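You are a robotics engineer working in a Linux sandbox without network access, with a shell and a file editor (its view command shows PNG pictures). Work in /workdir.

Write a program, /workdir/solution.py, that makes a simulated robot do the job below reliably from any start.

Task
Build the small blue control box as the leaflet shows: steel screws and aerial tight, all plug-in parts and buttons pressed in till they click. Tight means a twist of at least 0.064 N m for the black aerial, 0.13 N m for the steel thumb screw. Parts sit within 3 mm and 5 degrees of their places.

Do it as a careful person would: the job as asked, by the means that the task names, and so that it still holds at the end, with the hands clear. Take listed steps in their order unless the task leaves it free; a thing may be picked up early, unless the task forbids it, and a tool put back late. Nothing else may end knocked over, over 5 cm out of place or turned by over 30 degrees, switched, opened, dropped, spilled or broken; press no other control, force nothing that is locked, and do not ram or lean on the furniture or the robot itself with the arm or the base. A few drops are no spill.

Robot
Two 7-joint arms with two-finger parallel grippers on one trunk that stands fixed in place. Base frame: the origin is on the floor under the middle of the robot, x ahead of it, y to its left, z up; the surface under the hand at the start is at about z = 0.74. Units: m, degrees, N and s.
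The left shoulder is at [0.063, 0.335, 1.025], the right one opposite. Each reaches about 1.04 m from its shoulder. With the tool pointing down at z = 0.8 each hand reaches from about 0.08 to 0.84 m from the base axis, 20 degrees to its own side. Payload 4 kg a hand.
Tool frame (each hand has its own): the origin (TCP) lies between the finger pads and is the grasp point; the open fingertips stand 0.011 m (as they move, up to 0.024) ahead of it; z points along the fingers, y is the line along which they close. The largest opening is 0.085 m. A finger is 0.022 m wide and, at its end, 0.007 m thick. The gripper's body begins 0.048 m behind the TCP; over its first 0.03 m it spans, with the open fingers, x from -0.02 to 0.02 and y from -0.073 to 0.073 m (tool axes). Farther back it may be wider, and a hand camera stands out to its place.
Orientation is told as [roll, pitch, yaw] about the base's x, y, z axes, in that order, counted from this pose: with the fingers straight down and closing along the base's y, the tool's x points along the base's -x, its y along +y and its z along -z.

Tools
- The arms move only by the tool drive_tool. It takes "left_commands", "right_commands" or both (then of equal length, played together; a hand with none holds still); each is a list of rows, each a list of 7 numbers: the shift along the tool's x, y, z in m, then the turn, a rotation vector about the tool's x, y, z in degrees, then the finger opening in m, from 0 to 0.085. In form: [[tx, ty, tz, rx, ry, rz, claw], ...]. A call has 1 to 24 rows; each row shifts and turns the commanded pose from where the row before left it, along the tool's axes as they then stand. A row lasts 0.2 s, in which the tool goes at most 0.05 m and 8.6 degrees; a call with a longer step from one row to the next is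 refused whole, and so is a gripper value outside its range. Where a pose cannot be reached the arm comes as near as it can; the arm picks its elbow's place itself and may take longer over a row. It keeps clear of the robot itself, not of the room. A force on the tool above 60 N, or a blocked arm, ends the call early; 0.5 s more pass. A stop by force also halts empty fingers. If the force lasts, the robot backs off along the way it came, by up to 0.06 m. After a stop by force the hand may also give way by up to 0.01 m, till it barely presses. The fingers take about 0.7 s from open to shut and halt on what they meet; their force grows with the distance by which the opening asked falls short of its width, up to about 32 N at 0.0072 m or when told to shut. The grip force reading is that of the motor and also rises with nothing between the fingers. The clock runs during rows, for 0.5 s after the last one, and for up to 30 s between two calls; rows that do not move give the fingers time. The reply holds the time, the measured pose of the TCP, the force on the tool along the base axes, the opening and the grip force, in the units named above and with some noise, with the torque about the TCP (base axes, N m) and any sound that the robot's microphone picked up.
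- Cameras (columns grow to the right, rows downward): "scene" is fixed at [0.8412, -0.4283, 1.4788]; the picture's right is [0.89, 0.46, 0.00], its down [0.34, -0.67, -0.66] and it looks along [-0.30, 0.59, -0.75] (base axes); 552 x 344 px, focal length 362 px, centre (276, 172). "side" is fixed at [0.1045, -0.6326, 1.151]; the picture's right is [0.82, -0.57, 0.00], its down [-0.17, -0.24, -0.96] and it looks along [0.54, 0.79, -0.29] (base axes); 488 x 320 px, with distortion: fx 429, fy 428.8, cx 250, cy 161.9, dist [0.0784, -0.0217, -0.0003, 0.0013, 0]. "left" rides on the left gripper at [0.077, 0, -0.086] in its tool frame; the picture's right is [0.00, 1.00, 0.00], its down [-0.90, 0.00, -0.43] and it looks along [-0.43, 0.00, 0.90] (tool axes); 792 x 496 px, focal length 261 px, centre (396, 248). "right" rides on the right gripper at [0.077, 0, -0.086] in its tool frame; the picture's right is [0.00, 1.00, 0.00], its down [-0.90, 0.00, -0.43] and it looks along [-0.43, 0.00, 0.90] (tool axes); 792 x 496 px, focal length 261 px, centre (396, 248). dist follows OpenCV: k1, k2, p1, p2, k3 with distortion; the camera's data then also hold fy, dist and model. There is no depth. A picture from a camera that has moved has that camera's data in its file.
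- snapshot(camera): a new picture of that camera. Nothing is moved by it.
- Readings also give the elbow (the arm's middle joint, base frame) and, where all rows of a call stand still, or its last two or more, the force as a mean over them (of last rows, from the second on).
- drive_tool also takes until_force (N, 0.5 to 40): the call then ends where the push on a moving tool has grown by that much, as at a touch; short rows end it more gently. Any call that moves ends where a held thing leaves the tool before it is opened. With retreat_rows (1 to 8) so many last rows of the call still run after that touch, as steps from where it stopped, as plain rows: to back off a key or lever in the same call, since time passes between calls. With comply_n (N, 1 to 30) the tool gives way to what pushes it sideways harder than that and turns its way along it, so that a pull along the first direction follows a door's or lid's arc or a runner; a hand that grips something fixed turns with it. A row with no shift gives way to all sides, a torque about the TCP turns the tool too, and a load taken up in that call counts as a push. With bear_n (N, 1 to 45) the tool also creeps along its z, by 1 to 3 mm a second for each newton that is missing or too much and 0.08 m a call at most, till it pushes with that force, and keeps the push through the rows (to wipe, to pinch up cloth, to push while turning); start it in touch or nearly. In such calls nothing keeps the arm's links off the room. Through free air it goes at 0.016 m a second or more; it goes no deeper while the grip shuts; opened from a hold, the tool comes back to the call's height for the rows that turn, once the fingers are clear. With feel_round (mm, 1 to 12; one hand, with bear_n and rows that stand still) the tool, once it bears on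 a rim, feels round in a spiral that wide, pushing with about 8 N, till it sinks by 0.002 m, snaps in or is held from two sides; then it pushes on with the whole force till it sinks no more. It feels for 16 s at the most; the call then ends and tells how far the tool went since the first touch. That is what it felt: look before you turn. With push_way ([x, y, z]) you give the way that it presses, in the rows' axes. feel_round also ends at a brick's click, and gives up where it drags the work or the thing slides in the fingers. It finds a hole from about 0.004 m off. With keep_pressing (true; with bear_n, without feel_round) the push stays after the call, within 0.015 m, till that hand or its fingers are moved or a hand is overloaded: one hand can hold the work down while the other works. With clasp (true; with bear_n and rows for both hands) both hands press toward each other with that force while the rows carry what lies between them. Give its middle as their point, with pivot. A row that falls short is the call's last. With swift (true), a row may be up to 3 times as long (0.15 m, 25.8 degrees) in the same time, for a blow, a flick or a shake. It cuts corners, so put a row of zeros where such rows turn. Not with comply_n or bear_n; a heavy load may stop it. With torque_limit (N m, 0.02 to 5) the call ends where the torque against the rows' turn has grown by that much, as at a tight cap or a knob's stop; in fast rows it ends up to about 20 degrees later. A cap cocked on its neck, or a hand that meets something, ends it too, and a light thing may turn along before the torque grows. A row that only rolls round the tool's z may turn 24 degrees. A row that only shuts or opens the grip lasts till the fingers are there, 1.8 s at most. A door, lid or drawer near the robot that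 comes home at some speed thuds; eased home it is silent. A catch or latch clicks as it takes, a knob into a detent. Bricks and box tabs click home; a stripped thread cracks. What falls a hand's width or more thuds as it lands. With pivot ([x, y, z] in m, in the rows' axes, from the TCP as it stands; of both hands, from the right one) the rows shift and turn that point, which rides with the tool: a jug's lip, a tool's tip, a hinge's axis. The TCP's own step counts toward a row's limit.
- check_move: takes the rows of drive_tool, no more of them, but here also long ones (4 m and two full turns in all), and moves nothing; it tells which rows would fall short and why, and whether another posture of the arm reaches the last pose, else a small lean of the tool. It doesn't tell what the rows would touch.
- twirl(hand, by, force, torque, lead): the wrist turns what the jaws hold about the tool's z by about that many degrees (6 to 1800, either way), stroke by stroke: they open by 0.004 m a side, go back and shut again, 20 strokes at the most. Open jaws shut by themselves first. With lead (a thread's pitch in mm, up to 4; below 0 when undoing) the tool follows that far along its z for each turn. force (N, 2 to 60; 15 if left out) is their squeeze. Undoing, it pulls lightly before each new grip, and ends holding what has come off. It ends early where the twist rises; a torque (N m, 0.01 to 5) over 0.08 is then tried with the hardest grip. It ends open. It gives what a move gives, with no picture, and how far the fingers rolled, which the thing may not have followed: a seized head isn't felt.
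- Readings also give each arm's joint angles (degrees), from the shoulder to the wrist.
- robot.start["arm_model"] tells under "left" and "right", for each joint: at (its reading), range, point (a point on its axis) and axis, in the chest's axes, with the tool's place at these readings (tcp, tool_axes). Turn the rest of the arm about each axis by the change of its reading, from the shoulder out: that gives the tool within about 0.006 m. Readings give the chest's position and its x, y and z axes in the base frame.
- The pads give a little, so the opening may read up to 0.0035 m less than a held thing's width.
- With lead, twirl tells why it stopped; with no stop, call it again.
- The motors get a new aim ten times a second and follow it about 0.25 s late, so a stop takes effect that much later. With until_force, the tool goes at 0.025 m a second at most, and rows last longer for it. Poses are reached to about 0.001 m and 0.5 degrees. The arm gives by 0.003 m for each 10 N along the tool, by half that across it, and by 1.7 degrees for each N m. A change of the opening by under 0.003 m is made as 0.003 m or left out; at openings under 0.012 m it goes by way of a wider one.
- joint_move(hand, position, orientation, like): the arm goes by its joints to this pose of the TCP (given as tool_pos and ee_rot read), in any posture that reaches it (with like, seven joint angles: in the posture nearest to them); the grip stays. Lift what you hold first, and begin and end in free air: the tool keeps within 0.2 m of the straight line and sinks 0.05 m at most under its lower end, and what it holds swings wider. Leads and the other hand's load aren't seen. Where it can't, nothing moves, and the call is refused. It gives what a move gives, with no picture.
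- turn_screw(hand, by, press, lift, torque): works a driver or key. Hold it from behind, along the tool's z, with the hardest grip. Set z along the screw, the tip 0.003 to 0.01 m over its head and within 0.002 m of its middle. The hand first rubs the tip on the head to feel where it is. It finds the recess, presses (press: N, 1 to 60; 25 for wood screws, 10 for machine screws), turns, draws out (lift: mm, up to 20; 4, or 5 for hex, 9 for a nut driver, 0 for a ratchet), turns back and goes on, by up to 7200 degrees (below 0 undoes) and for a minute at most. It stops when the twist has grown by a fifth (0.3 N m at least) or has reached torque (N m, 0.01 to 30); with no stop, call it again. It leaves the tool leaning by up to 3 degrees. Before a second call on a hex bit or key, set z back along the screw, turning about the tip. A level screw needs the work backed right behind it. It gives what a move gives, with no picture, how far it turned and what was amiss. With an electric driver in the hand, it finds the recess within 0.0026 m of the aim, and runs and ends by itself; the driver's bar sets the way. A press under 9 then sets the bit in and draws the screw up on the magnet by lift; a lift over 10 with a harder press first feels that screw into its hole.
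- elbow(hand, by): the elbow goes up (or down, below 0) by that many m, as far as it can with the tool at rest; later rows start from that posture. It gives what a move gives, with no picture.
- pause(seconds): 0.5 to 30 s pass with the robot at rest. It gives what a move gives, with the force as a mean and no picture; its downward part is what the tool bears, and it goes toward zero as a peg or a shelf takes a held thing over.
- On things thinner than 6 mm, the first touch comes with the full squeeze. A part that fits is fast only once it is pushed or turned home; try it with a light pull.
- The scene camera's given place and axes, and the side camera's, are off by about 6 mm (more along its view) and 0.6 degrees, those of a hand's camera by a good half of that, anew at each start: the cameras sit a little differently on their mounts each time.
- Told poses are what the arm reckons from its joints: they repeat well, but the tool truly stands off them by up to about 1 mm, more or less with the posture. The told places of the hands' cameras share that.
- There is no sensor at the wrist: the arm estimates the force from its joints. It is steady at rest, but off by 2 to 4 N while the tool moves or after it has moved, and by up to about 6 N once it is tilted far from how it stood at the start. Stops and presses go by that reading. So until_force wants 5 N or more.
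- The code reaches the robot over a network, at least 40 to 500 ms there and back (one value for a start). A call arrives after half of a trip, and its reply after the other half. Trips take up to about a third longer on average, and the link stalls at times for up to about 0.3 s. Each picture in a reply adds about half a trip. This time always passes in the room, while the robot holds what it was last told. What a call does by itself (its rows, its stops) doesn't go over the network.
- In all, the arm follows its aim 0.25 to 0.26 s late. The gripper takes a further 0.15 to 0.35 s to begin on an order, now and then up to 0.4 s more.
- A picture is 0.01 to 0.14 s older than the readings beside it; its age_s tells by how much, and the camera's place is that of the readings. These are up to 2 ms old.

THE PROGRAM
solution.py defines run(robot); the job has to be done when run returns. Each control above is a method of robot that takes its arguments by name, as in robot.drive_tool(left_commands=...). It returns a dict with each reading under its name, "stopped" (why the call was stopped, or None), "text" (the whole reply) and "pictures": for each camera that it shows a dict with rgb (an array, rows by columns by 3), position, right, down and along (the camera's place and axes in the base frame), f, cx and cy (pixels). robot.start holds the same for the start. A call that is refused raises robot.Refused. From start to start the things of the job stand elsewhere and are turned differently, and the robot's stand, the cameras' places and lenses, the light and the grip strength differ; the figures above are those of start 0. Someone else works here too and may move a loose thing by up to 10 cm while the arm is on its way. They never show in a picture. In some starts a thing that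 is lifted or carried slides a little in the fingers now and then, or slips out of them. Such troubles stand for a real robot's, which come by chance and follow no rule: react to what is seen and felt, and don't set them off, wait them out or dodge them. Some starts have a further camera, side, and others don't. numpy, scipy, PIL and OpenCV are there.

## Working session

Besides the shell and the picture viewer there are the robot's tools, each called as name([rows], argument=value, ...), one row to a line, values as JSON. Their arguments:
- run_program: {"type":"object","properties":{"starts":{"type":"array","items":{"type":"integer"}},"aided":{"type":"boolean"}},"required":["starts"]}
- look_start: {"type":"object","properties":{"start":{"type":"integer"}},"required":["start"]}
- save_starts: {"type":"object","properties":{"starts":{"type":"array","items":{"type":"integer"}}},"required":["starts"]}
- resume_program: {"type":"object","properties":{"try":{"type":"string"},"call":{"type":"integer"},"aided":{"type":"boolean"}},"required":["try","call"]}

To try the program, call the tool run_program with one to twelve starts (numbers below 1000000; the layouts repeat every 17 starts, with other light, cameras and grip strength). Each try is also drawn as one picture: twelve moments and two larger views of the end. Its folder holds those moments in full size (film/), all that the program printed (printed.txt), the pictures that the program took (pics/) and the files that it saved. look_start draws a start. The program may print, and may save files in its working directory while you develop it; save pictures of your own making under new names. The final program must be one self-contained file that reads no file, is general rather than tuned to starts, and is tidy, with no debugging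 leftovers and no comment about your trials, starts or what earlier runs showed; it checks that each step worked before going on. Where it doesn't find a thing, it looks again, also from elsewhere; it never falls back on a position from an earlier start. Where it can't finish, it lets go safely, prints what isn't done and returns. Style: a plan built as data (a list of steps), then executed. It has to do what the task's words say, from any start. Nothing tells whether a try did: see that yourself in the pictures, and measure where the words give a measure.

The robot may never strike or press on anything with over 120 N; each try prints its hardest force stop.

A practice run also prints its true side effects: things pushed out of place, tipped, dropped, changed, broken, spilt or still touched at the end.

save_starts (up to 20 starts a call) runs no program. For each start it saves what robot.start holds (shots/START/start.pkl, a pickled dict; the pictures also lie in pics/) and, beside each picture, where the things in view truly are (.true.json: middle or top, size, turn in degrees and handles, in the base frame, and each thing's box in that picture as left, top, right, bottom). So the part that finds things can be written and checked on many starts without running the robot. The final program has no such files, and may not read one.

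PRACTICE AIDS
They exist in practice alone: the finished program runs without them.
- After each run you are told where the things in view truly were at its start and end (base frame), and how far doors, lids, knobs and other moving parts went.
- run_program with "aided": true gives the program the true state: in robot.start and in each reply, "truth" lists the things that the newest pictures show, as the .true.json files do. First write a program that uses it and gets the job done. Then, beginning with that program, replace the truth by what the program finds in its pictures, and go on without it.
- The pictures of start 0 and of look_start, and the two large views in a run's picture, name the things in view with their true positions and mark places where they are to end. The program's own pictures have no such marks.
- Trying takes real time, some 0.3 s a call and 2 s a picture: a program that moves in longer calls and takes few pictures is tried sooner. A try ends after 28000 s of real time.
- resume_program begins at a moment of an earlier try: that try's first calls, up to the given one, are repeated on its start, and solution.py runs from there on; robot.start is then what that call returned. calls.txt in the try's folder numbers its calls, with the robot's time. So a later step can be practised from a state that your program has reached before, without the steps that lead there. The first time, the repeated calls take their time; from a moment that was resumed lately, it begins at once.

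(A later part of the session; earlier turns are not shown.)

```bash
cd /workdir && cat src/a_base.py src/b_shapes.py src/c_hand.py
```

```text
"""Build the blue control box as its leaflet shows.

Lengths are millimetres and angles degrees; poses are 4 x 4 matrices in the base frame.
Things are found and measured by matching small solid models to the hand cameras' pictures.
"""
from contextlib import suppress
from dataclasses import dataclass, replace
from functools import lru_cache
from itertools import islice, product

import cv2
import numpy as np
from scipy import ndimage
from scipy.spatial.transform import Rotation


class Trouble(Exception):
    """An action did not come out as it should."""


class Lost(Trouble):
    """A thing is no longer where it was taken to be."""


class NoWay(Trouble):
    """An arm cannot get to where it is needed."""


# ---------------------------------------------------------------- poses

TABLE = 740.0
X, Y, Z = np.eye(3)
DOWN = np.diag([-1.0, 1.0, -1.0, 1.0])


def shift(*offset):
    pose = np.eye(4)
    pose[:3, 3] = np.hstack(offset)
    return pose


def turn(axis, degrees=1.0):
    pose = np.eye(4)
    pose[:3, :3] = cv2.Rodrigues(np.radians(np.multiply(axis, float(degrees))))[0]
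    return pose


def twist(six):
    """The pose made by three shifts and a rotation vector."""
    return shift(six[:3]) @ turn(six[3:])


def raised(pose, height):
    return shift(0, 0, height) @ pose


def inverse(pose):
    return np.linalg.inv(pose)


def place(pose, points):
    return points @ pose[:3, :3].T + pose[:3, 3]


def unit(vectors):
    return vectors / (np.linalg.norm(vectors, axis=-1, keepdims=True) + 1e-9)


def angle(a, b):
    return np.degrees(np.arccos(np.clip(unit(a) @ unit(b), -1, 1)))


def rotation(pose):
    return Rotation.from_matrix(pose[:3, :3]).as_rotvec(degrees=True)


def heading(pose):
    return np.degrees(np.arctan2(pose[1, 0], pose[0, 0]))


def distance(a, b):
    return np.linalg.norm(a[:3, 3] - b[:3, 3])


def hand_pose(x, y, z, yaw, lean=0.0):
    """Fingers down at this yaw, leaning about the line along which they close."""
    return shift(x, y, z) @ turn(Z, yaw) @ DOWN @ turn(Y, lean)


# ---------------------------------------------------------------- solid models

def spread(low, high, pitch):
    count = max(1, round((high - low) / pitch))
    return low + (np.arange(count) + 0.5) * (high - low) / count


class Brick:
    """An upright block. Without height it is a flat mark; with a wall it is an open frame."""

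    def __init__(self, x, y, bottom, top, length, width, colour, wall=0.0):
        self.low = np.array([x - length / 2, y - width / 2, bottom])
        self.high = np.array([x + length / 2, y + width / 2, top])
        self.colour, self.wall, self.flat = colour, wall, top == bottom
        self.blocks = [] if self.flat else [(self.low, self.high)]
        if wall:
            self.blocks = [block for side in wall * np.eye(3)[:2] for block in (
                (self.low, np.where(side, self.low + side, self.high)),
                (np.where(side, self.high - side, self.low), self.high))]

    def edges(self, pitch):
        inset = self.wall * (X + Y)
        frames = [(self.low, self.high)]
        if self.wall:
            frames.append((np.where(Z, self.high, self.low + inset), self.high - inset))
        for (low, high), axis in product(frames, range(3)):
            if high[axis] - low[axis] > 3:
                spans = [spread(low[k], high[k], pitch) if k == axis else sorted({low[k], high[k]}) for k in range(3)]
                points = np.array(list(product(*spans)))
                yield points, np.tile(np.eye(3)[axis], (len(points), 1))

    def faces(self, pitch):
        for (low, high), axis, sign in product(self.blocks or [(self.low, self.high)], range(3), (-1, 1)):
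            if np.delete(high - low, axis).min() > 1.9 and (sign > 0 or not self.flat):
                spans = [[high[k] if sign > 0 else low[k]] if k == axis else spread(low[k], high[k], pitch)
                         for k in range(3)]
                points = np.array(list(product(*spans)))
                yield points, np.tile(sign * np.eye(3)[axis], (len(points), 1))


class Drum:
    """An upright cylinder or cone. Without height it is a flat mark."""

    def __init__(self, x, y, bottom, top, radius, colour, top_radius=None):
        self.centre = np.array([x, y, 0.0])
        self.bottom, self.top, self.colour, self.flat = bottom, top, colour, top == bottom
        self.radius, self.top_radius = radius, top_radius or radius
        self.low = self.centre + [-radius, -radius, bottom]
        self.high = self.centre + [radius, radius, top]

    @staticmethod
    def spokes(radius, pitch, least):
        turns = np.linspace(0, 2 * np.pi, max(least, round(2 * np.pi * radius / pitch)), endpoint=False)
        return np.column_stack([np.cos(turns), np.sin(turns), 0 * turns])

    def edges(self, pitch):
        for z, radius in {(self.bottom, self.radius), (self.top, self.top_radius)}:
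            spokes = self.spokes(radius, pitch, 10)
            yield self.centre + z * Z + radius * spokes, np.cross(Z, spokes)

    def flanks(self, eye, pitch):
        """The two lines that bound the side as seen from the eye."""
        away = eye - self.centre
        taper = (self.top_radius - self.radius) / (self.top - self.bottom)
        half = np.arccos(np.clip((self.radius + taper * (eye[2] - self.bottom)) / np.hypot(*away[:2]), -1, 1))
        for side in np.arctan2(away[1], away[0]) + np.array([-half, half]):
            spoke = np.array([np.cos(side), np.sin(side), 0])
            line = Z + taper * spoke
            rises = spread(0, self.top - self.bottom, pitch)[:, None]
            yield self.centre + self.bottom * Z + self.radius * spoke + rises * line, np.tile(unit(line), (len(rises), 1))

    def faces(self, pitch):
        for z, radius, sign in [(self.top, self.top_radius, 1)] + [(self.bottom, self.radius, -1)] * (not self.flat):
            points = np.vstack([r * self.spokes(r, pitch, 3) for r in spread(0, radius, pitch)])
            yield self.centre + z * Z + points, np.tile(sign * Z, (len(points), 1))
        if self.top - self.bottom > 1.9:
            for z in spread(self.bottom, self.top, pitch):
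                radius = np.interp(z, [self.bottom, self.top], [self.radius, self.top_radius])
                spokes = self.spokes(radius, pitch, 6)
                yield self.centre + z * Z + radius * spokes, spokes


class Shape:
    """A rigid thing made of bricks and drums: its edges, its coloured skin, its bulk."""

    def __init__(self, pitch, *pieces, tops=()):
        self.pitch = pitch
        self.low = np.min([piece.low for piece in pieces], 0)
        self.high = np.max([piece.high for piece in pieces], 0)
        self.middle = (self.low + self.high) / 2
        self.size = np.linalg.norm(self.high - self.middle)
        self.drums = [piece for piece in pieces if isinstance(piece, Drum) and not piece.flat]
        self.blocks = np.array([block for piece in pieces for block in getattr(piece, 'blocks', [])]).reshape(-1, 2, 3)
        self.rods = np.array([(*d.centre[:2], d.bottom, d.top, d.radius, d.top_radius) for d in self.drums]).reshape(-1, 6)
        points, tangents = map(np.vstack, zip(*[edge for piece in pieces for edge in piece.edges(pitch)]))
        outside = self.gap_to(points) > -0.1
        self.edge_points, self.tangents = points[outside], tangents[outside]
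        skin = []
        for index, piece in enumerate(pieces):
            for points, normals in piece.faces(1.25 * pitch):
                bare = self.gap_to(points + 0.1 * normals) > 0
                for mark in [later for later in pieces[index + 1:] if later.flat]:
                    bare &= np.any((points < mark.low - 0.1) | (points > mark.high + 0.1), 1)
                skin += [(point, normal, piece.colour) for point, normal in zip(points[bare], normals[bare])]
        self.skin, self.normals, self.colours = map(np.array, zip(*skin))
        self.tops = tops or [pieces[0].colour]
        self.round = not len(self.blocks)

    def gap_to(self, points):
        """Distance of each point from the bulk; below zero inside it."""
        points = points[:, None]
        beyond = np.maximum(self.blocks[:, 0] - points, points - self.blocks[:, 1])
        x, y, bottom, top, radius, top_radius = self.rods.T
        z = points[..., 2]
        radii = radius + (top_radius - radius) * np.clip((z - bottom) / (top - bottom), 0, 1)
        around = np.stack([np.hypot(points[..., 0] - x, points[..., 1] - y) - radii, np.maximum(bottom - z, z - top)], -1)
        return np.hstack([np.linalg.norm(np.maximum(d, 0), axis=-1) + np.minimum(d.max(-1), 0)
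                          for d in (beyond, around)]).min(1)

    def hides(self, points, eye, skin=0.15):
        """Which points the bulk hides from the eye; a skin below zero swells the bulk."""
        rays = (eye - points)[:, None] + 1e-7
        points = points[:, None]
        near = (self.blocks[:, 0] + skin - points) / rays
        far = (self.blocks[:, 1] - skin - points) / rays
        hidden = np.any(np.maximum(np.minimum(near, far).max(-1), 0) < np.minimum(np.maximum(near, far).min(-1), 1), 1)
        offset = points[..., :2] - self.rods[:, :2]
        a, b = np.sum(rays[..., :2] ** 2, -1), np.sum(offset * rays[..., :2], -1)
        root = np.sqrt(np.maximum(b * b - a * (np.sum(offset ** 2, -1) - (self.rods[:, 4:].min(1) - skin) ** 2), 0))
        near = (self.rods[:, 2] + skin - points[..., 2]) / rays[..., 2]
        far = (self.rods[:, 3] - skin - points[..., 2]) / rays[..., 2]
        enter = np.maximum(np.maximum((-b - root) / a, np.minimum(near, far)), 0)
        leave = np.minimum(np.minimum((-b + root) / a, np.maximum(near, far)), 1)
        return hidden | np.any(enter < leave, 1)

    def outline(self, eye):
        """Points and directions of the edges seen from the eye."""
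        lines = [(self.edge_points, self.tangents)]
        lines += [flank for drum in self.drums if drum.top - drum.bottom > 3 for flank in drum.flanks(eye, self.pitch)]
        points, tangents = map(np.vstack, zip(*lines))
        seen = ~self.hides(points, eye)
        return points[seen], tangents[seen]


def button(colour):
    return Shape(3, Drum(0, 0, 0, 15, 11, colour))


CORNERS = [(69, 44), (-69, -44)]
PINS = [(-35, -29), (-35, 29), (35, -29)]
STEMS = {'green': (-32, -28), 'white': (12, -28), 'black': (56, -28)}
MARKER = ['1101', '0110', '1000', '0101']

BOX = Shape(8, Brick(0, 0, 0, 44, 160, 110, 'blue', wall=3), Brick(0, 0, 3, 6, 156, 106, 'blue'),
            Brick(-52, 6, 6, 13, 28.6, 56.6, 'black', wall=2.5),
            *[Drum(x, y, 6, 44, 7.4, 'blue') for x, y in CORNERS],
            *[Drum(x, y, 44, 44, 4.7, 'any') for x, y in CORNERS],
            *[Drum(16 + x, y - 4, 6, 12, 4.2, 'blue') for x, y in PINS + [(35, 29)]],
            *[Drum(16 + x, y - 4, 12, 19, 2, 'any') for x, y in PINS])
BOARD = Shape(4, Brick(0, 0, 0, 1.6, 82, 70, 'varnish'), Brick(-3, -2, 1.6, 19.6, 16, 20, 'steel'),
              Brick(25, -8, 1.6, 11, 22.6, 28.6, 'black', wall=2), Brick(25, -8, 1.6, 1.6, 18, 24, 'black'),
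              Brick(-3, 25, 1.6, 11, 38, 12.7, 'white', wall=2), Brick(-3, 25, 1.6, 1.6, 34, 8, 'any'),
              *[Drum(x, y, 1.6, 1.6, 2.6, 'any') for x, y in PINS])
LID = Shape(6, Brick(0, 0, 6, 10, 160, 110, 'blue'), Brick(0, 0, 0, 6, 120, 102, 'blue'),
            Drum(-4, 18, 10, 24, 19, 'yellow'), Drum(-4, 18, 24, 31, 4.8, 'red'),
            *[Drum(x, y, 10, 14, 13, 'white') for x, y in STEMS.values()],
            *[Drum(x, y, 14, 21, 4.8, colour) for colour, (x, y) in STEMS.items()],
            Brick(37, 16, 10, 15, 32.6, 32.6, 'blue', wall=2.5),
            Drum(-60, 36, 10, 12.5, 7, 'any'), Drum(-60, 36, 12.5, 20, 2, 'any'),
            *[Drum(x, y, 10, 10, 2.9, 'any') for x, y in CORNERS])
RELAY = Shape(3, Brick(0, 0, 0, 26, 16, 22, 'orange'))
CARD = Shape(3, Brick(0, 0, 0, 27, 32, 6, 'purple'), Brick(0, 0, 11, 22, 22, 6.8, 'any'))
BATTERY = Shape(4, Brick(0, 0, 0, 28, 22, 50, 'yellow'), Brick(0, 0, 3, 28.2, 22.4, 15.2, 'black'))
SCREW = Shape(2.5, Drum(0, 0, 0, 9, 2.5, 'steel'), Drum(0, 0, 9, 14, 5.5, 'steel'), Drum(0, 0, 14, 25, 9, 'steel'))
TILE = Shape(3, Brick(0, 0, 0, 15, 26, 26, 'white'), Brick(0, 0, 15, 15, 20, 20, 'any'),
             *[Brick(column * 10 / 3 - 5, 5 - row * 10 / 3, 15, 15, 2.9, 2.9, 'white' if cell == '1' else 'black')
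               for row, cells in enumerate(MARKER) for column, cell in enumerate(cells)], tops=['white', 'black'])
MUSHROOM = Shape(4, Drum(0, 0, 0, 15.7, 10.5, 'red'), Drum(0, 0, 15.7, 24, 19, 'red'))
AERIAL = Shape(3, Drum(0, 0, 0, 14, 7.5, 'black'), Drum(0, 0, 14, 73, 6.8, 'black', top_radius=4.5))
HOLDER = Shape(8, Brick(0, 0, 0, 14, 150, 72, 'grey'), Drum(-55, 22, 14, 14, 3, 'any'), Drum(0, 22, 14, 14, 3, 'any'))
REST = Shape(4, Brick(-25, 0, 0, 12, 8, 70, 'grey'), Brick(25, 0, 0, 12, 8, 70, 'grey'),
             Brick(0, 0, 0, 3.5, 42, 12, 'grey'))

OPEN = 85.0
WRIST = Shape(14, Drum(0, 0, -350, -55, 47, 'any'), Brick(65, 0, -115, -72, 70, 50, 'any'),
              Brick(10, 0, -200, -115, 140, 90, 'any'))


def fingertip(gap):
    """How far the fingertips stand ahead of the grasp point."""
    return np.sqrt(57.15 ** 2 - (gap / 2 - 5.5) ** 2) - 33.04


@lru_cache(maxsize=None)
def fingers(gap):
    tip = fingertip(gap)
    pieces = [Brick(0, side * (gap + thick) / 2, tip - back, tip - front, 22, thick, 'any')
              for side in (-1, 1) for thick, front, back in [(7, 0, 18), (13.5, 18, 42)]]
    inner, outer = min(gap / 2, 26), max(gap / 2 + 32, 50)
    pieces += [Brick(0, side * (inner + outer) / 2, -48, tip - 42, 40, outer - inner, 'any') for side in (-1, 1)]
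    return Shape(7, *pieces, Brick(0, 0, -78, -48, 40, 2 * outer, 'any'))


@dataclass(eq=False)
class Body:
    """A shape somewhere in the room."""
    shape: Shape
    pose: np.ndarray = None

    @property
    def middle(self):
        return place(self.pose, self.shape.middle)

    @property
    def points(self):
        return place(self.pose, np.vstack([self.shape.edge_points, self.shape.skin]))

    def nudged(self, step):
        """The body after a twist about its middle."""
        return Body(self.shape, shift(self.middle) @ twist(step) @ shift(-self.middle) @ self.pose)

    def gap_to(self, points):
        return self.shape.gap_to(place(inverse(self.pose), points))

    def hides(self, points, eye):
        back = inverse(self.pose)
        return self.shape.hides(place(back, points), place(back, eye), skin=-1.0)
```

```bash
cd /workdir && cat src/d_view.py src/e_fit.py
```

```text
# ---------------------------------------------------------------- pictures

MOUNT = shift(76.8, 0, -86.2) @ turn(Y, -25.5) @ turn(Z, 90)
MAT = np.array([0.435, 0.55, 0.5])

# Once the mat is brought to its own colour: hue; saturation and value facing up; the same facing sideways.
COLOURS = {
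    'mat': [(110, 180), (0.1, 0.4), (0.15, 0.9), (0.1, 0.4), (0.15, 0.9)],
    'blue': [(205, 250), (0.22, 1), (0.05, 9), (0.25, 1), (0.05, 9)],
    'yellow': [(41, 72), (0.3, 1), (0.4, 9), (0.3, 1), (0.15, 9)],
    'orange': [(17, 40), (0.3, 1), (0.4, 9), (0.3, 1), (0.15, 9)],
    'red': [(-25, 16), (0.3, 1), (0.3, 9), (0.3, 1), (0.1, 9)],
    'purple': [(255, 320), (0.18, 1), (0.2, 9), (0.1, 1), (0.05, 9)],
    'green': [(95, 143), (0.17, 1), (0.15, 9), (0.2, 1), (0.1, 9)],
    'varnish': [(95, 147), (0.08, 1), (0.15, 9), (0.2, 1), (0.1, 9)],
    'white': [(-30, 330), (0, 0.17), (0.68, 9), (0, 0.22), (0.25, 9)],
    'steel': [(-30, 330), (0, 0.13), (0.48, 9), (0, 0.36), (0.12, 9)],
    'grey': [(-30, 330), (0, 0.11), (0.33, 0.85), (0, 0.14), (0.15, 0.7)],
    'black': [(-30, 330), (0, 0.15), (0, 0.58), (0, 0.45), (0, 0.33)],
}

# Edges of one open finger in the tool frame, each from end to end with the finger on its right.
FINGER_EDGES = np.array([
    [9.91, -50.48, 9.04, 9.62, -44.33, 9.14], [4.9, -42.57, 11.22, -9.93, -42.83, 11.51],
    [-11.29, -42.71, 8.51, -11.05, -42.54, -21.92], [11.94, -70.38, -65.65, 11.73, -73.79, -40.51],
    [17.03, -28.98, -67.53, 16.96, -38.54, -56.32], [16.47, -30.26, -47.83, 16.67, -20.65, -59.07],
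    [-12.24, -62.28, -38.41, -12.44, -60.37, -54.21], [6.66, -69.07, -33.67, 6.8, -63.3, -31.79],
    [9.17, -19.63, -47.79, 10.17, -11.55, -48.33], [8.65, -12.7, -47.27, 10.3, -6.33, -48.63],
    [6.64, -56.01, -19.46, 6.89, -55.76, -9.13]]).reshape(-1, 2, 3)


def sample(image, pixels):
    pixels = pixels.astype(np.float32)
    return cv2.remap(image, pixels[..., 0], pixels[..., 1], cv2.INTER_CUBIC, borderMode=cv2.BORDER_REPLICATE)


class Camera:
    """A pinhole at a pose."""

    def __init__(self, picture, pose):
        self.pose = pose
        self.focal = picture['f']
        self.centre = np.array([picture['cx'], picture['cy']]) - 0.5
        self.frame = np.array(picture['rgb'].shape[1::-1])

    @property
    def eye(self):
        return self.pose[:3, 3]

    def project(self, points):
        ahead = (points - self.eye) @ self.pose[:3, :3]
        return self.centre + self.focal * ahead[..., :2] / np.maximum(ahead[..., 2:], 1)

    def ground(self, points):
        """The spots of the table that lie behind the points."""
        return self.eye + (points - self.eye) * (self.eye[2] - TABLE) / (self.eye[2] - points[..., 2:])

    def across(self, points, tangents):
        """Pixels of edge points, the edges' normals there, and how far a millimetre's shift moves each edge."""
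        pixels = self.project(points)
        along = unit(self.project(points + 0.1 * tangents) - pixels)
        normals = np.column_stack([along[:, 1], -along[:, 0]])
        rates = np.column_stack([np.sum((self.project(points + 0.1 * axis) - pixels) * normals, 1) for axis in (X, Y, Z)])
        return pixels, normals, 10 * rates


def nearest_edges(image, pixels, normals, reach, rising=False):
    """How far along each normal the likeliest edge lies, and its contrast."""
    steps = np.arange(-np.ceil(reach) - 1, np.ceil(reach) + 1.1, 0.5)
    lines = pixels[:, None] + normals[:, None] * steps[:, None]
    aside = (normals[:, ::-1] * [-1, 1])[:, None]
    profile = sum(sample(image, lines + k * aside) for k in (-1, 0, 1)) / 3
    slope = profile[:, 2:] - profile[:, :-2]
    slope = slope.mean(2) if rising else np.linalg.norm(slope, axis=2)
    before, here, after = slope[:, :-2], slope[:, 1:-1], slope[:, 2:]
    peaks = np.maximum(here, 0) * (here >= before) * (here > after)
    best = np.arange(len(pixels)), np.argmax(np.sqrt(peaks) * np.exp(-(steps[2:-2] / reach) ** 2), 1)
    nudge = (before - after)[best] / (before + after - 2 * here - 1e-9)[best] / 4
    return steps[2:-2][best[1]] + nudge.clip(-0.25, 0.25), peaks[best] / (profile[:, 2:-2][best].max(1) + 0.2)


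def levers(points, rates):
    """How far each edge moves in its picture for each of the six parts of a twist."""
    return np.hstack([rates, np.radians(np.cross(points, rates))])


def settle(rows, offsets, weights, reach, slack, moved):
    """The small step that best lays the edges on those found, at a cost for leaving the first guess."""
    rows = rows * slack
    step = np.zeros(len(slack))
    for scale in reach * np.array([1, 0.5, 0.3, 0.25, 0.25]):
        weighted = rows.T * weights / (1 + ((offsets - rows @ step) / scale) ** 2)
        step = np.linalg.solve(weighted @ rows + np.eye(len(slack)), weighted @ offsets - moved / (slack + 1e-9))
    return step * slack


def calibrate(picture):
    """Where a hand's camera sits in the tool frame, from its picture of the open fingers."""
    image = cv2.GaussianBlur(picture['rgb'].max(2).astype(np.float32) / 255, (0, 0), 0.5)
    edges = np.vstack([FINGER_EDGES, FINGER_EDGES[:, ::-1] * [1, -1, 1]])
    tangents = np.repeat(edges[:, 1] - edges[:, 0], 10, 0)
    points = np.repeat(edges[:, 0], 10, 0) + tangents * np.tile(np.linspace(0, 1, 10), len(edges))[:, None]
    points, tangents = place(inverse(MOUNT), points), unit(tangents) @ MOUNT[:3, :3]
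    camera = Camera(picture, np.eye(4))
    _, normals, _ = camera.across(points, tangents)
    guesses = np.array(list(product(*[np.arange(-8, 8.1, 0.8)] * 2, np.arange(-12, 12.1, 1.5))))
    pixels = camera.project(points + guesses[:, None])
    slopes = np.gradient(cv2.GaussianBlur(np.log(image + 0.04), (0, 0), 2))[::-1]
    rises = sum(sample(slope, pixels) * normal for slope, normal in zip(slopes, normals.T))
    moved = np.r_[guesses[rises.clip(-0.08, 0.12).mean(1).argmax()], 0, 0, 0]
    for reach in (8, 5, 3, 2, 2, 2):
        now = place(twist(moved), points)
        pixels, normals, rates = camera.across(now, tangents)
        offsets, contrasts = nearest_edges(np.dstack([image] * 2), pixels, normals, reach, rising=True)
        weights = 10.0 * (contrasts > 0.06) * (pixels[:, 1] < camera.frame[1] - 4)
        moved += settle(levers(now, rates), offsets, weights, reach * 0.7, np.array([3, 3, 5, 0.4, 0.4, 0.4]), moved)
    return MOUNT @ inverse(twist(moved)) @ shift(0, 0, -1.1)


class View(Camera):
    """A hand camera's picture, balanced on the mat's colour and sorted into colour classes."""

    def __init__(self, picture, pose, hand):
        super().__init__(picture, pose)
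        self.hand = hand
        self.clear = np.pad(np.ones(self.frame[::-1] - 6, np.uint8), 3)
        for block in hand.shape.blocks:
            corners = place(hand.pose, np.array(list(product(*(block + [[-1], [1]]).T))))
            cv2.fillConvexPoly(self.clear, cv2.convexHull(self.project(corners).astype(np.int32)), 0)
        rgb = cv2.GaussianBlur(picture['rgb'].astype(np.float32), (0, 0), 0.6)
        spots = np.array(list(product(range(280, 800, 8), range(-300, 400, 8), [TABLE])))
        colours = self.look_up(rgb, spots[self.open_to(spots)])
        greenish = colours[(colours.argmax(1) == 1) & (colours[:, 1] > 50)]
        self.image = rgb * (MAT / (np.median(greenish, 0) if len(greenish) > 20 else 255 * MAT)).astype(np.float32)
        hue, saturation, value = cv2.split(cv2.cvtColor(self.image, cv2.COLOR_RGB2HSV))
        hue = (hue + 30) % 360 - 30
        saturation *= value / (value + 0.03)
        self.classes = np.zeros(hue.shape, np.int32)
        for index, (ranges, side) in enumerate(product(COLOURS.values(), ([0, 1, 2], [0, 3, 4]))):
            member = np.ones(hue.shape, bool)
            for plane, (low, high) in zip((hue, saturation, value), np.take(ranges, side, 0)):
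                member &= (plane >= low) & (plane <= high)
            self.classes |= member.astype(np.int32) << index

    def look_up(self, plane, points):
        pixels = np.clip(self.project(points) + 0.5, 0, self.frame - 1).astype(int)
        return plane[pixels[..., 1], pixels[..., 0]]

    def open_to(self, points):
        """Whether far points fall in the picture and beside the fingers."""
        return self.look_up(self.clear, points) > 0

    def sees(self, points, others=()):
        pixels = self.project(points)
        seen = np.all((pixels > 4) & (pixels < self.frame - 5), 1)
        for body in [self.hand, *others]:
            seen[seen] = ~body.hides(points[seen], self.eye)
        return seen

    def shows(self, points, flags):
        """Whether the pixel of each point is in one of the flagged colour classes."""
        return self.look_up(self.classes, points) & flags > 0

    def edges(self, body, others, reach):
        """The body's edge points in sight, their rates, and the offsets and weights of the edges near them."""
        points, tangents = body.shape.outline(place(inverse(body.pose), self.eye))
        points, tangents = place(body.pose, points), tangents @ body.pose[:3, :3].T
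        seen = self.sees(points, others)
        if not seen.any():
            return np.zeros((0, 3)), np.zeros((0, 3)), np.zeros(0), np.zeros(0)
        pixels, normals, rates = self.across(points[seen], tangents[seen])
        offsets, contrasts = nearest_edges(self.image, pixels, normals, reach)
        return points[seen], rates, offsets, np.clip((contrasts - 0.025) / 0.08, 0, 1)

    def colours(self, body, others):
        """For the body's coloured skin in sight: how squarely it faces the camera, and whether its colour is right."""
        shape = body.shape
        points, normals = place(body.pose, shape.skin), shape.normals @ body.pose[:3, :3].T
        facing = np.sum(normals * unit(self.eye - points), 1)
        seen = (facing > 0.1) & (shape.colours != 'any')
        seen[seen] = ~shape.hides(shape.skin[seen], place(inverse(body.pose), self.eye)) & self.sees(points[seen], others)
        return facing[seen], self.shows(points[seen], colour_flags(shape.colours[seen]) << (normals[seen, 2] < 0.7))


def colour_flags(colours):
    """The flag of each colour facing up; the next higher flag stands for it facing sideways."""
    return (np.asarray(colours)[..., None] == list(COLOURS)) @ 4 ** np.arange(len(COLOURS))


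# ---------------------------------------------------------------- finding things

LEVEL = np.array([10, 10, 0, 0, 0, 15.0])
LOOSE = np.array([10, 10, 6, 10, 10, 15.0])


def in_the_way(body, views, others):
    """Those of the others that stand near the lines of sight to the body."""
    lines = np.vstack([np.linspace(body.middle, view.eye, 12) for view in views])
    return [other for other in others
            if np.linalg.norm(lines - other.middle, axis=1).min() < other.shape.size + body.shape.size]


def fit(body, views, others=(), slack=LEVEL, reaches=(6, 4, 2.5, 2, 1.5)):
    """The body moved so that its edges lie on those in the views."""
    others = in_the_way(body, views, others)
    moved = np.zeros(6)
    for reach in reaches:
        points, rates, offsets, weights = map(np.concatenate, zip(*[view.edges(body, others, reach) for view in views]))
        step = settle(levers(points - body.middle, rates), offsets, 2 * weights, reach, slack, moved)
        body = body.nudged(step)
        moved += step
    return body


def likeness(body, views, others=(), leniency=0.0):
    """From 0 to 1, how well the views show the body's edges and colours; each view may be off by a little."""
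    others = in_the_way(body, views, others)
    edges, colours = [], []
    for view in views:
        own = fit(body, [view], others, np.array([0.4, 0.4, 0.4, 0, 0, 0]), (3,))
        _, _, offsets, weights = view.edges(own, others, 2)
        edges.append(weights * np.exp(-(offsets / 1.1) ** 2))
        colours.append(view.colours(own, others))
    edges, (facing, right) = np.concatenate(edges), np.hstack(colours)
    return edges.sum() / (len(edges) + 3) * (leniency + (1 - leniency) * (facing @ right) / (facing.sum() + 1))


CELL = 4
GRID = np.stack(np.meshgrid(np.arange(200, 1000, CELL), np.arange(-480, 640, CELL), [TABLE], indexing='ij'), -1)[:, :, 0]


def cells_of(points):
    cells = np.clip(np.round((points[..., :2] - GRID[0, 0, :2]) / CELL), 0, np.array(GRID.shape[:2]) - 1).astype(int)
    return cells[..., 0], cells[..., 1]


def on_grid(plane, points):
    return plane[cells_of(points)]


def footprint(bodies):
    """The cells of the grid that the bodies cover."""
    cells = np.zeros(GRID.shape[:2], np.uint8)
    for body in bodies:
        outline = np.round((body.points - GRID[0, 0]) / CELL)[:, 1::-1].astype(np.int32)
        cv2.fillConvexPoly(cells, cv2.convexHull(outline), 1)
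    return cells > 0


def best_views(body, views, others):
    """The three nearest views that show most of the body."""
    points = body.points[::7]
    others = in_the_way(body, views, others)
    merits = [view.sees(points, others).mean() ** 3 / np.linalg.norm(view.eye - body.middle) for view in views]
    return [views[k] for k in np.argsort(merits)[::-1][:3] if merits[k] > 0.1 * max(merits)]


def likely_spots(body, views, cells, table):
    """Where in these cells a patch of the body's colour and size stands out at the height of its top."""
    points = GRID + (body.points[:, 2].max() - TABLE) * Z
    hits, looks = np.zeros((2, *GRID.shape[:2]))
    for view in views:
        weights = view.open_to(points) * np.where(on_grid(table, view.ground(points)), 1, 0.05)
        hits += weights * view.shows(points, colour_flags(body.shape.tops).sum())
        looks += weights
    share = cells * (hits / (looks + 0.3)) ** 2
    width = np.sqrt(np.prod(np.ptp(body.points[:, :2], axis=0))) / CELL
    contrast = ndimage.gaussian_filter(share, width / 4) - ndimage.gaussian_filter(share, width)
    peaks = (contrast == ndimage.maximum_filter(contrast, int(width) + 2)) & (contrast > max(0.01, 0.1 * contrast.max()))
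    return GRID[peaks][np.argsort(-contrast[peaks])[:10]]


def align(body, views):
    """The body shifted and turned on the table so that its colours fall best on those in the views."""
    shape = body.shape
    picks = np.flatnonzero(shape.colours != 'any')
    picks = picks[::1 + len(picks) // 250]
    upright = shape.round and body.pose[2, 2] > 0.99
    for pitch, yaws in [(shape.size / 6, range(0, 360, 15)), (shape.size / 20, range(-12, 13, 4))]:
        offsets = pitch * np.array(list(product(range(-3, 4), range(-3, 4), [0])))
        poses = [body.nudged(np.r_[0, 0, 0, yaw * Z]).pose for yaw in ([0] if upright else yaws)]
        scores = np.zeros((len(poses), len(offsets)))
        for (index, pose), view in product(enumerate(poses), views):
            points, normals = place(pose, shape.skin[picks]), shape.normals[picks] @ pose[:3, :3].T
            facing = np.sum(normals * unit(view.eye - points), 1)
            front = facing > 0
            flags = colour_flags(shape.colours[picks[front]]) << (normals[front, 2] < 0.7)
            scores[index] += (view.shows(points[front] + offsets[:, None], flags) - 0.5) @ facing[front]
        index, offset = np.unravel_index(scores.argmax(), scores.shape)
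        body = Body(shape, shift(offsets[offset]) @ poses[index])
    return body


def best_of(bodies, views, others, slack=LEVEL, reaches=(6, 4, 2.5, 2, 1.5), leniency=0.0):
    """The likeness and the fitted body of whichever first guess comes out best."""
    fits = [fit(body, views, others, slack, reaches) for body in bodies]
    return max([(likeness(body, views, others, leniency), body) for body in fits], key=lambda pair: pair[0])


def quarter_turns(body):
    spin = shift(body.shape.middle)
    return [Body(body.shape, body.pose @ spin @ turn(Z, yaw) @ inverse(spin))
            for yaw in ([0] if body.shape.round else range(0, 360, 90))]


def search(shape, stances, views, others, table):
    """The likeness and body of the best match; a stance is a pose, its slack and the cells where it may be."""
    best, chosen = (0.0, None), []
    for pose, slack, cells in stances:
        body = Body(shape, pose)
        for spot in likely_spots(body, views, cells, table):
            guess = Body(shape, shift(*(spot - body.middle)[:2], 0) @ body.pose)
            near = best_views(guess, views, others)
            if near:
                match = best_of([align(guess, near)] + [guess] * shape.round, near, others, slack, (9, 6, 4, 2.5, 2))
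                if match[0] > best[0] and all(other.gap_to(match[1].middle[None]) > 0 for other in others):
                    best, chosen = match, [near, others, slack]
    return best_of(quarter_turns(best[1]), *chosen) if chosen else best
```

```bash
cd /workdir && cat src/f_room.py src/g_parts.py src/k_kin.py src/l_arm.py
```

```text
class Room:
    """What stays where it is: the wall on the left, the leaflets that lean back, other kit on the table."""

    WALL_BEHIND_MAT = 45
    LEAFLET_SLOPE = np.tan(np.radians(30))
    FLOOR = colour_flags(['mat', 'yellow']).sum()

    def __init__(self, views, bodies):
        self.mat = np.any([view.open_to(GRID) & view.shows(GRID, self.FLOOR) for view in views], 0)
        patches, _ = ndimage.label(ndimage.grey_opening(self.mat, size=3))
        table = (patches == np.bincount(patches[patches > 0]).argmax()) | footprint(bodies)
        self.beyond = ndimage.grey_opening(~table, size=21)
        edge = np.median([row[inside, 1].max() for row, inside in zip(GRID, ~self.beyond) if inside.any()])
        self.wall = edge + self.WALL_BEHIND_MAT
        leaflets = self.beyond & (GRID[..., 0] > 700) & (GRID[..., 1] < edge - 10)
        self.to_leaflet = CELL * ndimage.distance_transform_edt(~leaflets)
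        self.clutter = np.zeros((0, 3))

    def note_clutter(self, views, bodies):
        """Keep the points over the table where every view shows something other than the mat or the bodies."""
        voxels = GRID + np.arange(0, 80, 6)[:, None, None, None] * Z
        seen, empty = np.zeros((2, *voxels.shape[:3]), bool)
        for view in views:
            known = (view.classes & self.FLOOR > 0).astype(np.uint8)
            for body in bodies:
                cv2.fillConvexPoly(known, cv2.convexHull(view.project(body.points).astype(np.int32)), 1)
            known = cv2.dilate(known, np.ones((5, 5), np.uint8))
            in_sight = view.open_to(voxels)
            seen |= in_sight
            empty |= in_sight & ((view.look_up(known, voxels) > 0) | on_grid(self.beyond, view.ground(voxels)))
        self.clutter = voxels[ndimage.binary_opening(seen & ~empty, np.ones((1, 2, 2)))]

    def gap_to(self, points):
        feet = points - (points[:, 2:] - TABLE) * self.LEAFLET_SLOPE * X
        return np.minimum(self.wall - points[:, 1], 0.85 * on_grid(self.to_leaflet, feet) - 6)


# ---------------------------------------------------------------- the kit

def turns(axis, *angles):
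    return tuple(turn(axis, degrees) for degrees in angles)


ANY_YAW = turns(Z, *range(0, 360, 15))
AS_DRAWN, ALONG, ACROSS, ENDWISE = turns(Z, 0), turns(Z, 0, 180), turns(Z, 90, 270), turns(X, 90, 270)


@dataclass(eq=False)
class Grip:
    """The fingers close over this width round the centre, turned one of these ways, their tips past it by the depth."""
    centre: tuple
    depth: float
    width: float
    ways: tuple = ANY_YAW


@dataclass
class Seat:
    """A part's place on its host. Above it, the part stops at `rim` if it misses and at `meets` if it enters."""
    host: str
    at: tuple
    rim: float
    meets: float = 0.0
    ways: tuple = ANY_YAW


@dataclass(eq=False)
class Thing(Body):
    """A perch is another thing that it may stand on, and the height there. Toppled, it is tilted by `lies`."""
    name: str = ''
    grips: list = ()
    seat: Seat = None
    perch: tuple = ()
    lies: float = 0.0
    fitted: bool = False


def block_grips(shape, height, depth):
    length, width, tall = shape.high - shape.low
    return [Grip((0, 0, height), depth, width, ALONG), Grip((0, 0, height), depth, length, ACROSS),
            Grip(shape.middle, 4, tall, ENDWISE)]


def new_kit():
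    """All things by name, the large ones first."""
    kit = {
        'box': Thing(BOX, grips=[Grip((0, y, 36), 10, 3, ALONG) for y in (-53.5, 53.5)]
                     + [Grip((x, 0, 36), 10, 3, ACROSS) for x in (-78.5, 78.5)]),
        'lid': Thing(LID, grips=[Grip((-4, 18, 18), 6, 38)], seat=Seat('box', (0, 0, 38), 6, ways=AS_DRAWN)),
        'holder': Thing(HOLDER),
        'board': Thing(BOARD, grips=[Grip((-3, -2, 16), 3.5, 20, ALONG), Grip((-3, -2, 16), 3.5, 16, ACROSS)],
                       seat=Seat('box', (16, -4, 12), 7, ways=AS_DRAWN), perch=('rest', 12)),
        'rest': Thing(REST),
        'battery': Thing(BATTERY, grips=block_grips(BATTERY, 20, 7), seat=Seat('box', (-52, 6, 6), 7, 5.5, ALONG), lies=90),
        'relay': Thing(RELAY, grips=block_grips(RELAY, 20, 7), seat=Seat('board', (25, -8, 5), 6, 2, ALONG), lies=90),
        'mushroom': Thing(MUSHROOM, grips=[Grip((0, 0, 20), 6, 38), Grip((0, 0, 7), 3, 21)],
                          seat=Seat('lid', (-4, 18, 24), 7, 1), lies=70),
        'card': Thing(CARD, grips=[Grip((0, 0, 21), 7, 32, ACROSS), Grip((0, 0, 21), 7, 6, ALONG),
                                   Grip(CARD.middle, 1, 27, ENDWISE)],
                      seat=Seat('board', (-3, 25, 4), 7, 5, ALONG), perch=('holder', 6), lies=90),
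        'aerial': Thing(AERIAL, grips=[Grip((0, 0, 14), 6, 15)], seat=Seat('lid', (-60, 36, 13), 7, 3),
                        perch=('holder', 14), lies=90),
        'tile': Thing(TILE, grips=block_grips(TILE, 11, 4), seat=Seat('lid', (37, 16, 10), 5, 2, AS_DRAWN), lies=90),
    }
    for colour, (x, y) in STEMS.items():
        grips = [Grip((0, 0, 9), 5, 22), Grip((0, 0, 7.5), 5, 15, ENDWISE)]
        kit[colour + ' button'] = Thing(button(colour), grips=grips, seat=Seat('lid', (x, y, 14), 7, 1), lies=90)
    for name, (x, y) in zip(('first screw', 'second screw'), CORNERS):
        kit[name] = Thing(SCREW, grips=[Grip((0, 0, 20), 3, 18)], seat=Seat('lid', (x, y, 0), 10, 4.5), lies=63)
    return {name: replace(thing, name=name) for name, thing in kit.items()}

# ---------------------------------------------------------------- arms

class Chain:
    """Kinematics of one arm, for many postures at a time."""

    def __init__(self, start, side):
        model = start['arm_model'][side]
        chest = shift(1000 * np.array(start['chest position']))
        chest[:3, :3] = np.transpose(start['chest axes'])
        tool = shift(1000 * np.array(model['tcp']))
        tool[:3, :3] = Rotation.from_matrix(np.transpose(model['tool_axes'])).as_matrix()
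        self.tool = chest @ tool
        self.zero = np.array(model['at'])
        self.limits = np.array(model['range'])
        self.points = place(chest, 1000 * np.array(model['point']))
        self.axes = unit(np.array(model['axis'])) @ chest[:3, :3].T
        self.shoulder = self.points[1]
        self.hand_length = np.linalg.norm(self.tool[:3, 3] - self.points[5])
        self.reach = np.linalg.norm(np.diff(self.points[[1, 3, 5]], axis=0), axis=1).sum()

    def forward(self, postures):
        """Tool poses, joint places and joint axes."""
        frame = np.tile(np.eye(4), (len(postures), 1, 1))
        points, axes = [], []
        for change, point, axis in zip(np.radians(postures - self.zero).T, self.points, self.axes):
            points.append(frame[:, :3, :3] @ point + frame[:, :3, 3])
            axes.append(frame[:, :3, :3] @ axis)
            cross = np.cross(np.eye(3), axis)
            spin = np.sin(change)[:, None, None] * cross + (1 - np.cos(change))[:, None, None] * (cross @ cross)
            step = np.tile(np.eye(4), (len(postures), 1, 1))
            step[:, :3, :3] += spin
            step[:, :3, 3] = -spin @ point
            frame = frame @ step
        return frame @ self.tool, np.stack(points, 1), np.stack(axes, 1)

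    def solve(self, poses, swivel=0.0):
        """Elbow-up postures for the poses, and which of them keep well within the joints' ranges."""
        poses = np.asarray(poses)
        wrist = poses[:, :3, 3] - self.hand_length * poses[:, :3, 2] - self.shoulder
        q = np.tile([0.0, 45.0, swivel, 70.0, 0.0, 65.0, 0.0], (len(poses), 1))
        q[:, 0] = np.degrees(np.arctan2(wrist[:, 1], wrist[:, 0])) * self.axes[0, 2]
        now, _, axes = self.forward(q)
        q[:, 6] = np.degrees(np.arctan2(np.sum(np.cross(now[:, :3, 0], poses[:, :3, 0]) * axes[:, 6], 1),
                                        np.sum(now[:, :3, 0] * poses[:, :3, 0], 1)))
        free = [0, 1, 3, 4, 5, 6]
        for _ in range(16):
            now, points, axes = self.forward(q)
            spin = Rotation.from_matrix(poses[:, :3, :3] @ now[:, :3, :3].transpose(0, 2, 1)).as_rotvec()
            error = np.hstack([(poses - now)[:, :3, 3] / 1000, spin])
            solved = np.abs(error).max(1) < 3e-4
            if solved.all():
                break
            rates = np.concatenate([np.cross(axes, now[:, None, :3, 3] - points) / 1000, axes], 2)[:, free]
            step = np.linalg.solve(rates @ rates.transpose(0, 2, 1) + 1e-5 * np.eye(6), rates @ error[..., None])
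            step = np.degrees(step[..., 0])
            q[:, free] += step * np.minimum(1, 20 / (np.abs(step).max(1, keepdims=True) + 1e-9))
            q[:, 3] = np.maximum(q[:, 3], self.limits[3, 0])
        q[:, 6] = (q[:, 6] + 180) % 360 - 180
        margin = np.array([5, 5, 5, 14, 5, 5, 7])
        return q, solved & np.all((q > self.limits[:, 0] + margin) & (q < self.limits[:, 1] - margin), 1)



class Arm:
    """One arm with its hand and camera. It keeps track of the pose it was sent to and of what it holds."""

    def __init__(self, robot, side):
        self.robot, self.side, self.reply = robot, side, robot.start
        self.chain = Chain(robot.start, side)
        self.mount = calibrate(robot.start['pictures'][side])
        self.goal, self.opening = self.pose, OPEN
        self.held, self.load, self.width, self.clicked = None, None, 0.0, False

    def reading(self, name):
        return np.array(self.reply[f'{self.side}_{name}'])

    @property
    def pose(self):
        pose = shift(1000 * self.reading('tool_pos'))
        pose[:3, :3] = Rotation.from_euler('xyz', self.reading('ee_rot'), degrees=True).as_matrix()
        return pose @ DOWN

    @property
    def gap(self):
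        return 1000 * self.reading('finger_gap')

    def call(self, control, **arguments):
        try:
            self.reply = getattr(self.robot, control)(**arguments)
        except self.robot.Refused as refusal:
            raise Trouble(f'the {self.side} arm refused a move: {refusal}') from None
        if self.reply['stopped'] or 'out of reach' in self.reply['text']:
            self.goal = self.pose
        if self.held and self.gap < self.width - min(4, self.width / 2):
            thing, self.held = self.held, None
            thing.pose = None
            raise Lost(f'the {thing.name} slipped out of the fingers')
        self.clicked |= any(line.startswith('heard') and ('snap' in line or 'click' in line)
                            for line in self.reply['text'].splitlines())
        return self.reply['text']

    def rows(self, rows, **options):
        commands = [[*map(float, row), self.opening / 1000] for row in rows]
        return self.call('drive_tool', **{self.side + '_commands': commands}, **options)

    def drive(self, goal, pace=30.0, rest=0, **options):
        """Go straight to the goal, so many millimetres a row, and stand for some rows. Tells whether it got there."""
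        change = inverse(self.goal) @ goal
        spin = rotation(change)
        count = int(np.clip(np.ceil(max(distance(self.goal, goal) / pace, np.linalg.norm(spin) / 6)), 1, 24 - rest))
        rows = [np.r_[change[:3, 3] @ turn(spin, k / count)[:3, :3] / 1000, spin] / count for k in range(count)]
        self.goal = goal
        self.rows(rows + [np.zeros(6)] * rest, **options)
        return self.goal is goal

    def rise(self, height):
        self.drive(raised(self.goal, height), pace=15)

    def lower(self, goal, pace, force):
        """Go down to the goal or to a touch that is felt twice. Tells the height that is left."""
        left = np.inf
        while not self.drive(goal, pace, until_force=force):
            before, left = left, self.pose[2, 3] - goal[2, 3]
            if before - left < 1.5:
                return left
        return 0.0

    def swing(self, goal, posture):
        """Go to the goal by the joints."""
        orientation = Rotation.from_matrix((goal @ DOWN)[:3, :3]).as_euler('xyz', degrees=True)
        self.goal = goal
        try:
            self.call('joint_move', hand=self.side, position=(goal[:3, 3] / 1000).tolist(),
                      orientation=orientation.tolist(), like=posture.tolist())
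        finally:
            if distance(self.pose, goal) > 10:
                self.goal = self.pose
        if self.goal is not goal:
            raise Trouble(f'the {self.side} arm was stopped on its way')

    def set_opening(self, opening):
        self.opening = min(opening, OPEN)
        self.rows([np.zeros(6)])

    def press(self, force, **options):
        """Bear down with this force. Tells whether the part has clicked."""
        self.rows([np.zeros(6)] * 5, bear_n=force, push_way=(-Z @ self.goal[:3, :3]).tolist(), **options)
        self.goal = self.pose
        return self.clicked

    def twirl(self, degrees, torque):
        """Turn what is between the fingers clockwise. Tells whether the twist rose to the torque."""
        self.held = None
        text = self.call('twirl', hand=self.side, by=degrees, force=15, torque=torque, lead=0.3)
        self.goal, self.opening = self.pose, float(self.gap)
        return 'rose to the torque' in text

    def look(self):
        self.call('pause', seconds=0.5)
        picture = self.robot.snapshot(camera=self.side)['pictures'][self.side]
        tool = shift(self.pose[:3, 3])
        axes = Rotation.from_matrix(np.transpose([picture['right'], picture['down'], picture['along']]))
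        tool[:3, :3] = axes.as_matrix() @ MOUNT[:3, :3].T
        gap = self.width if self.held else self.gap
        return View(picture, tool @ self.mount, Body(fingers(round(float(gap))), tool))
```

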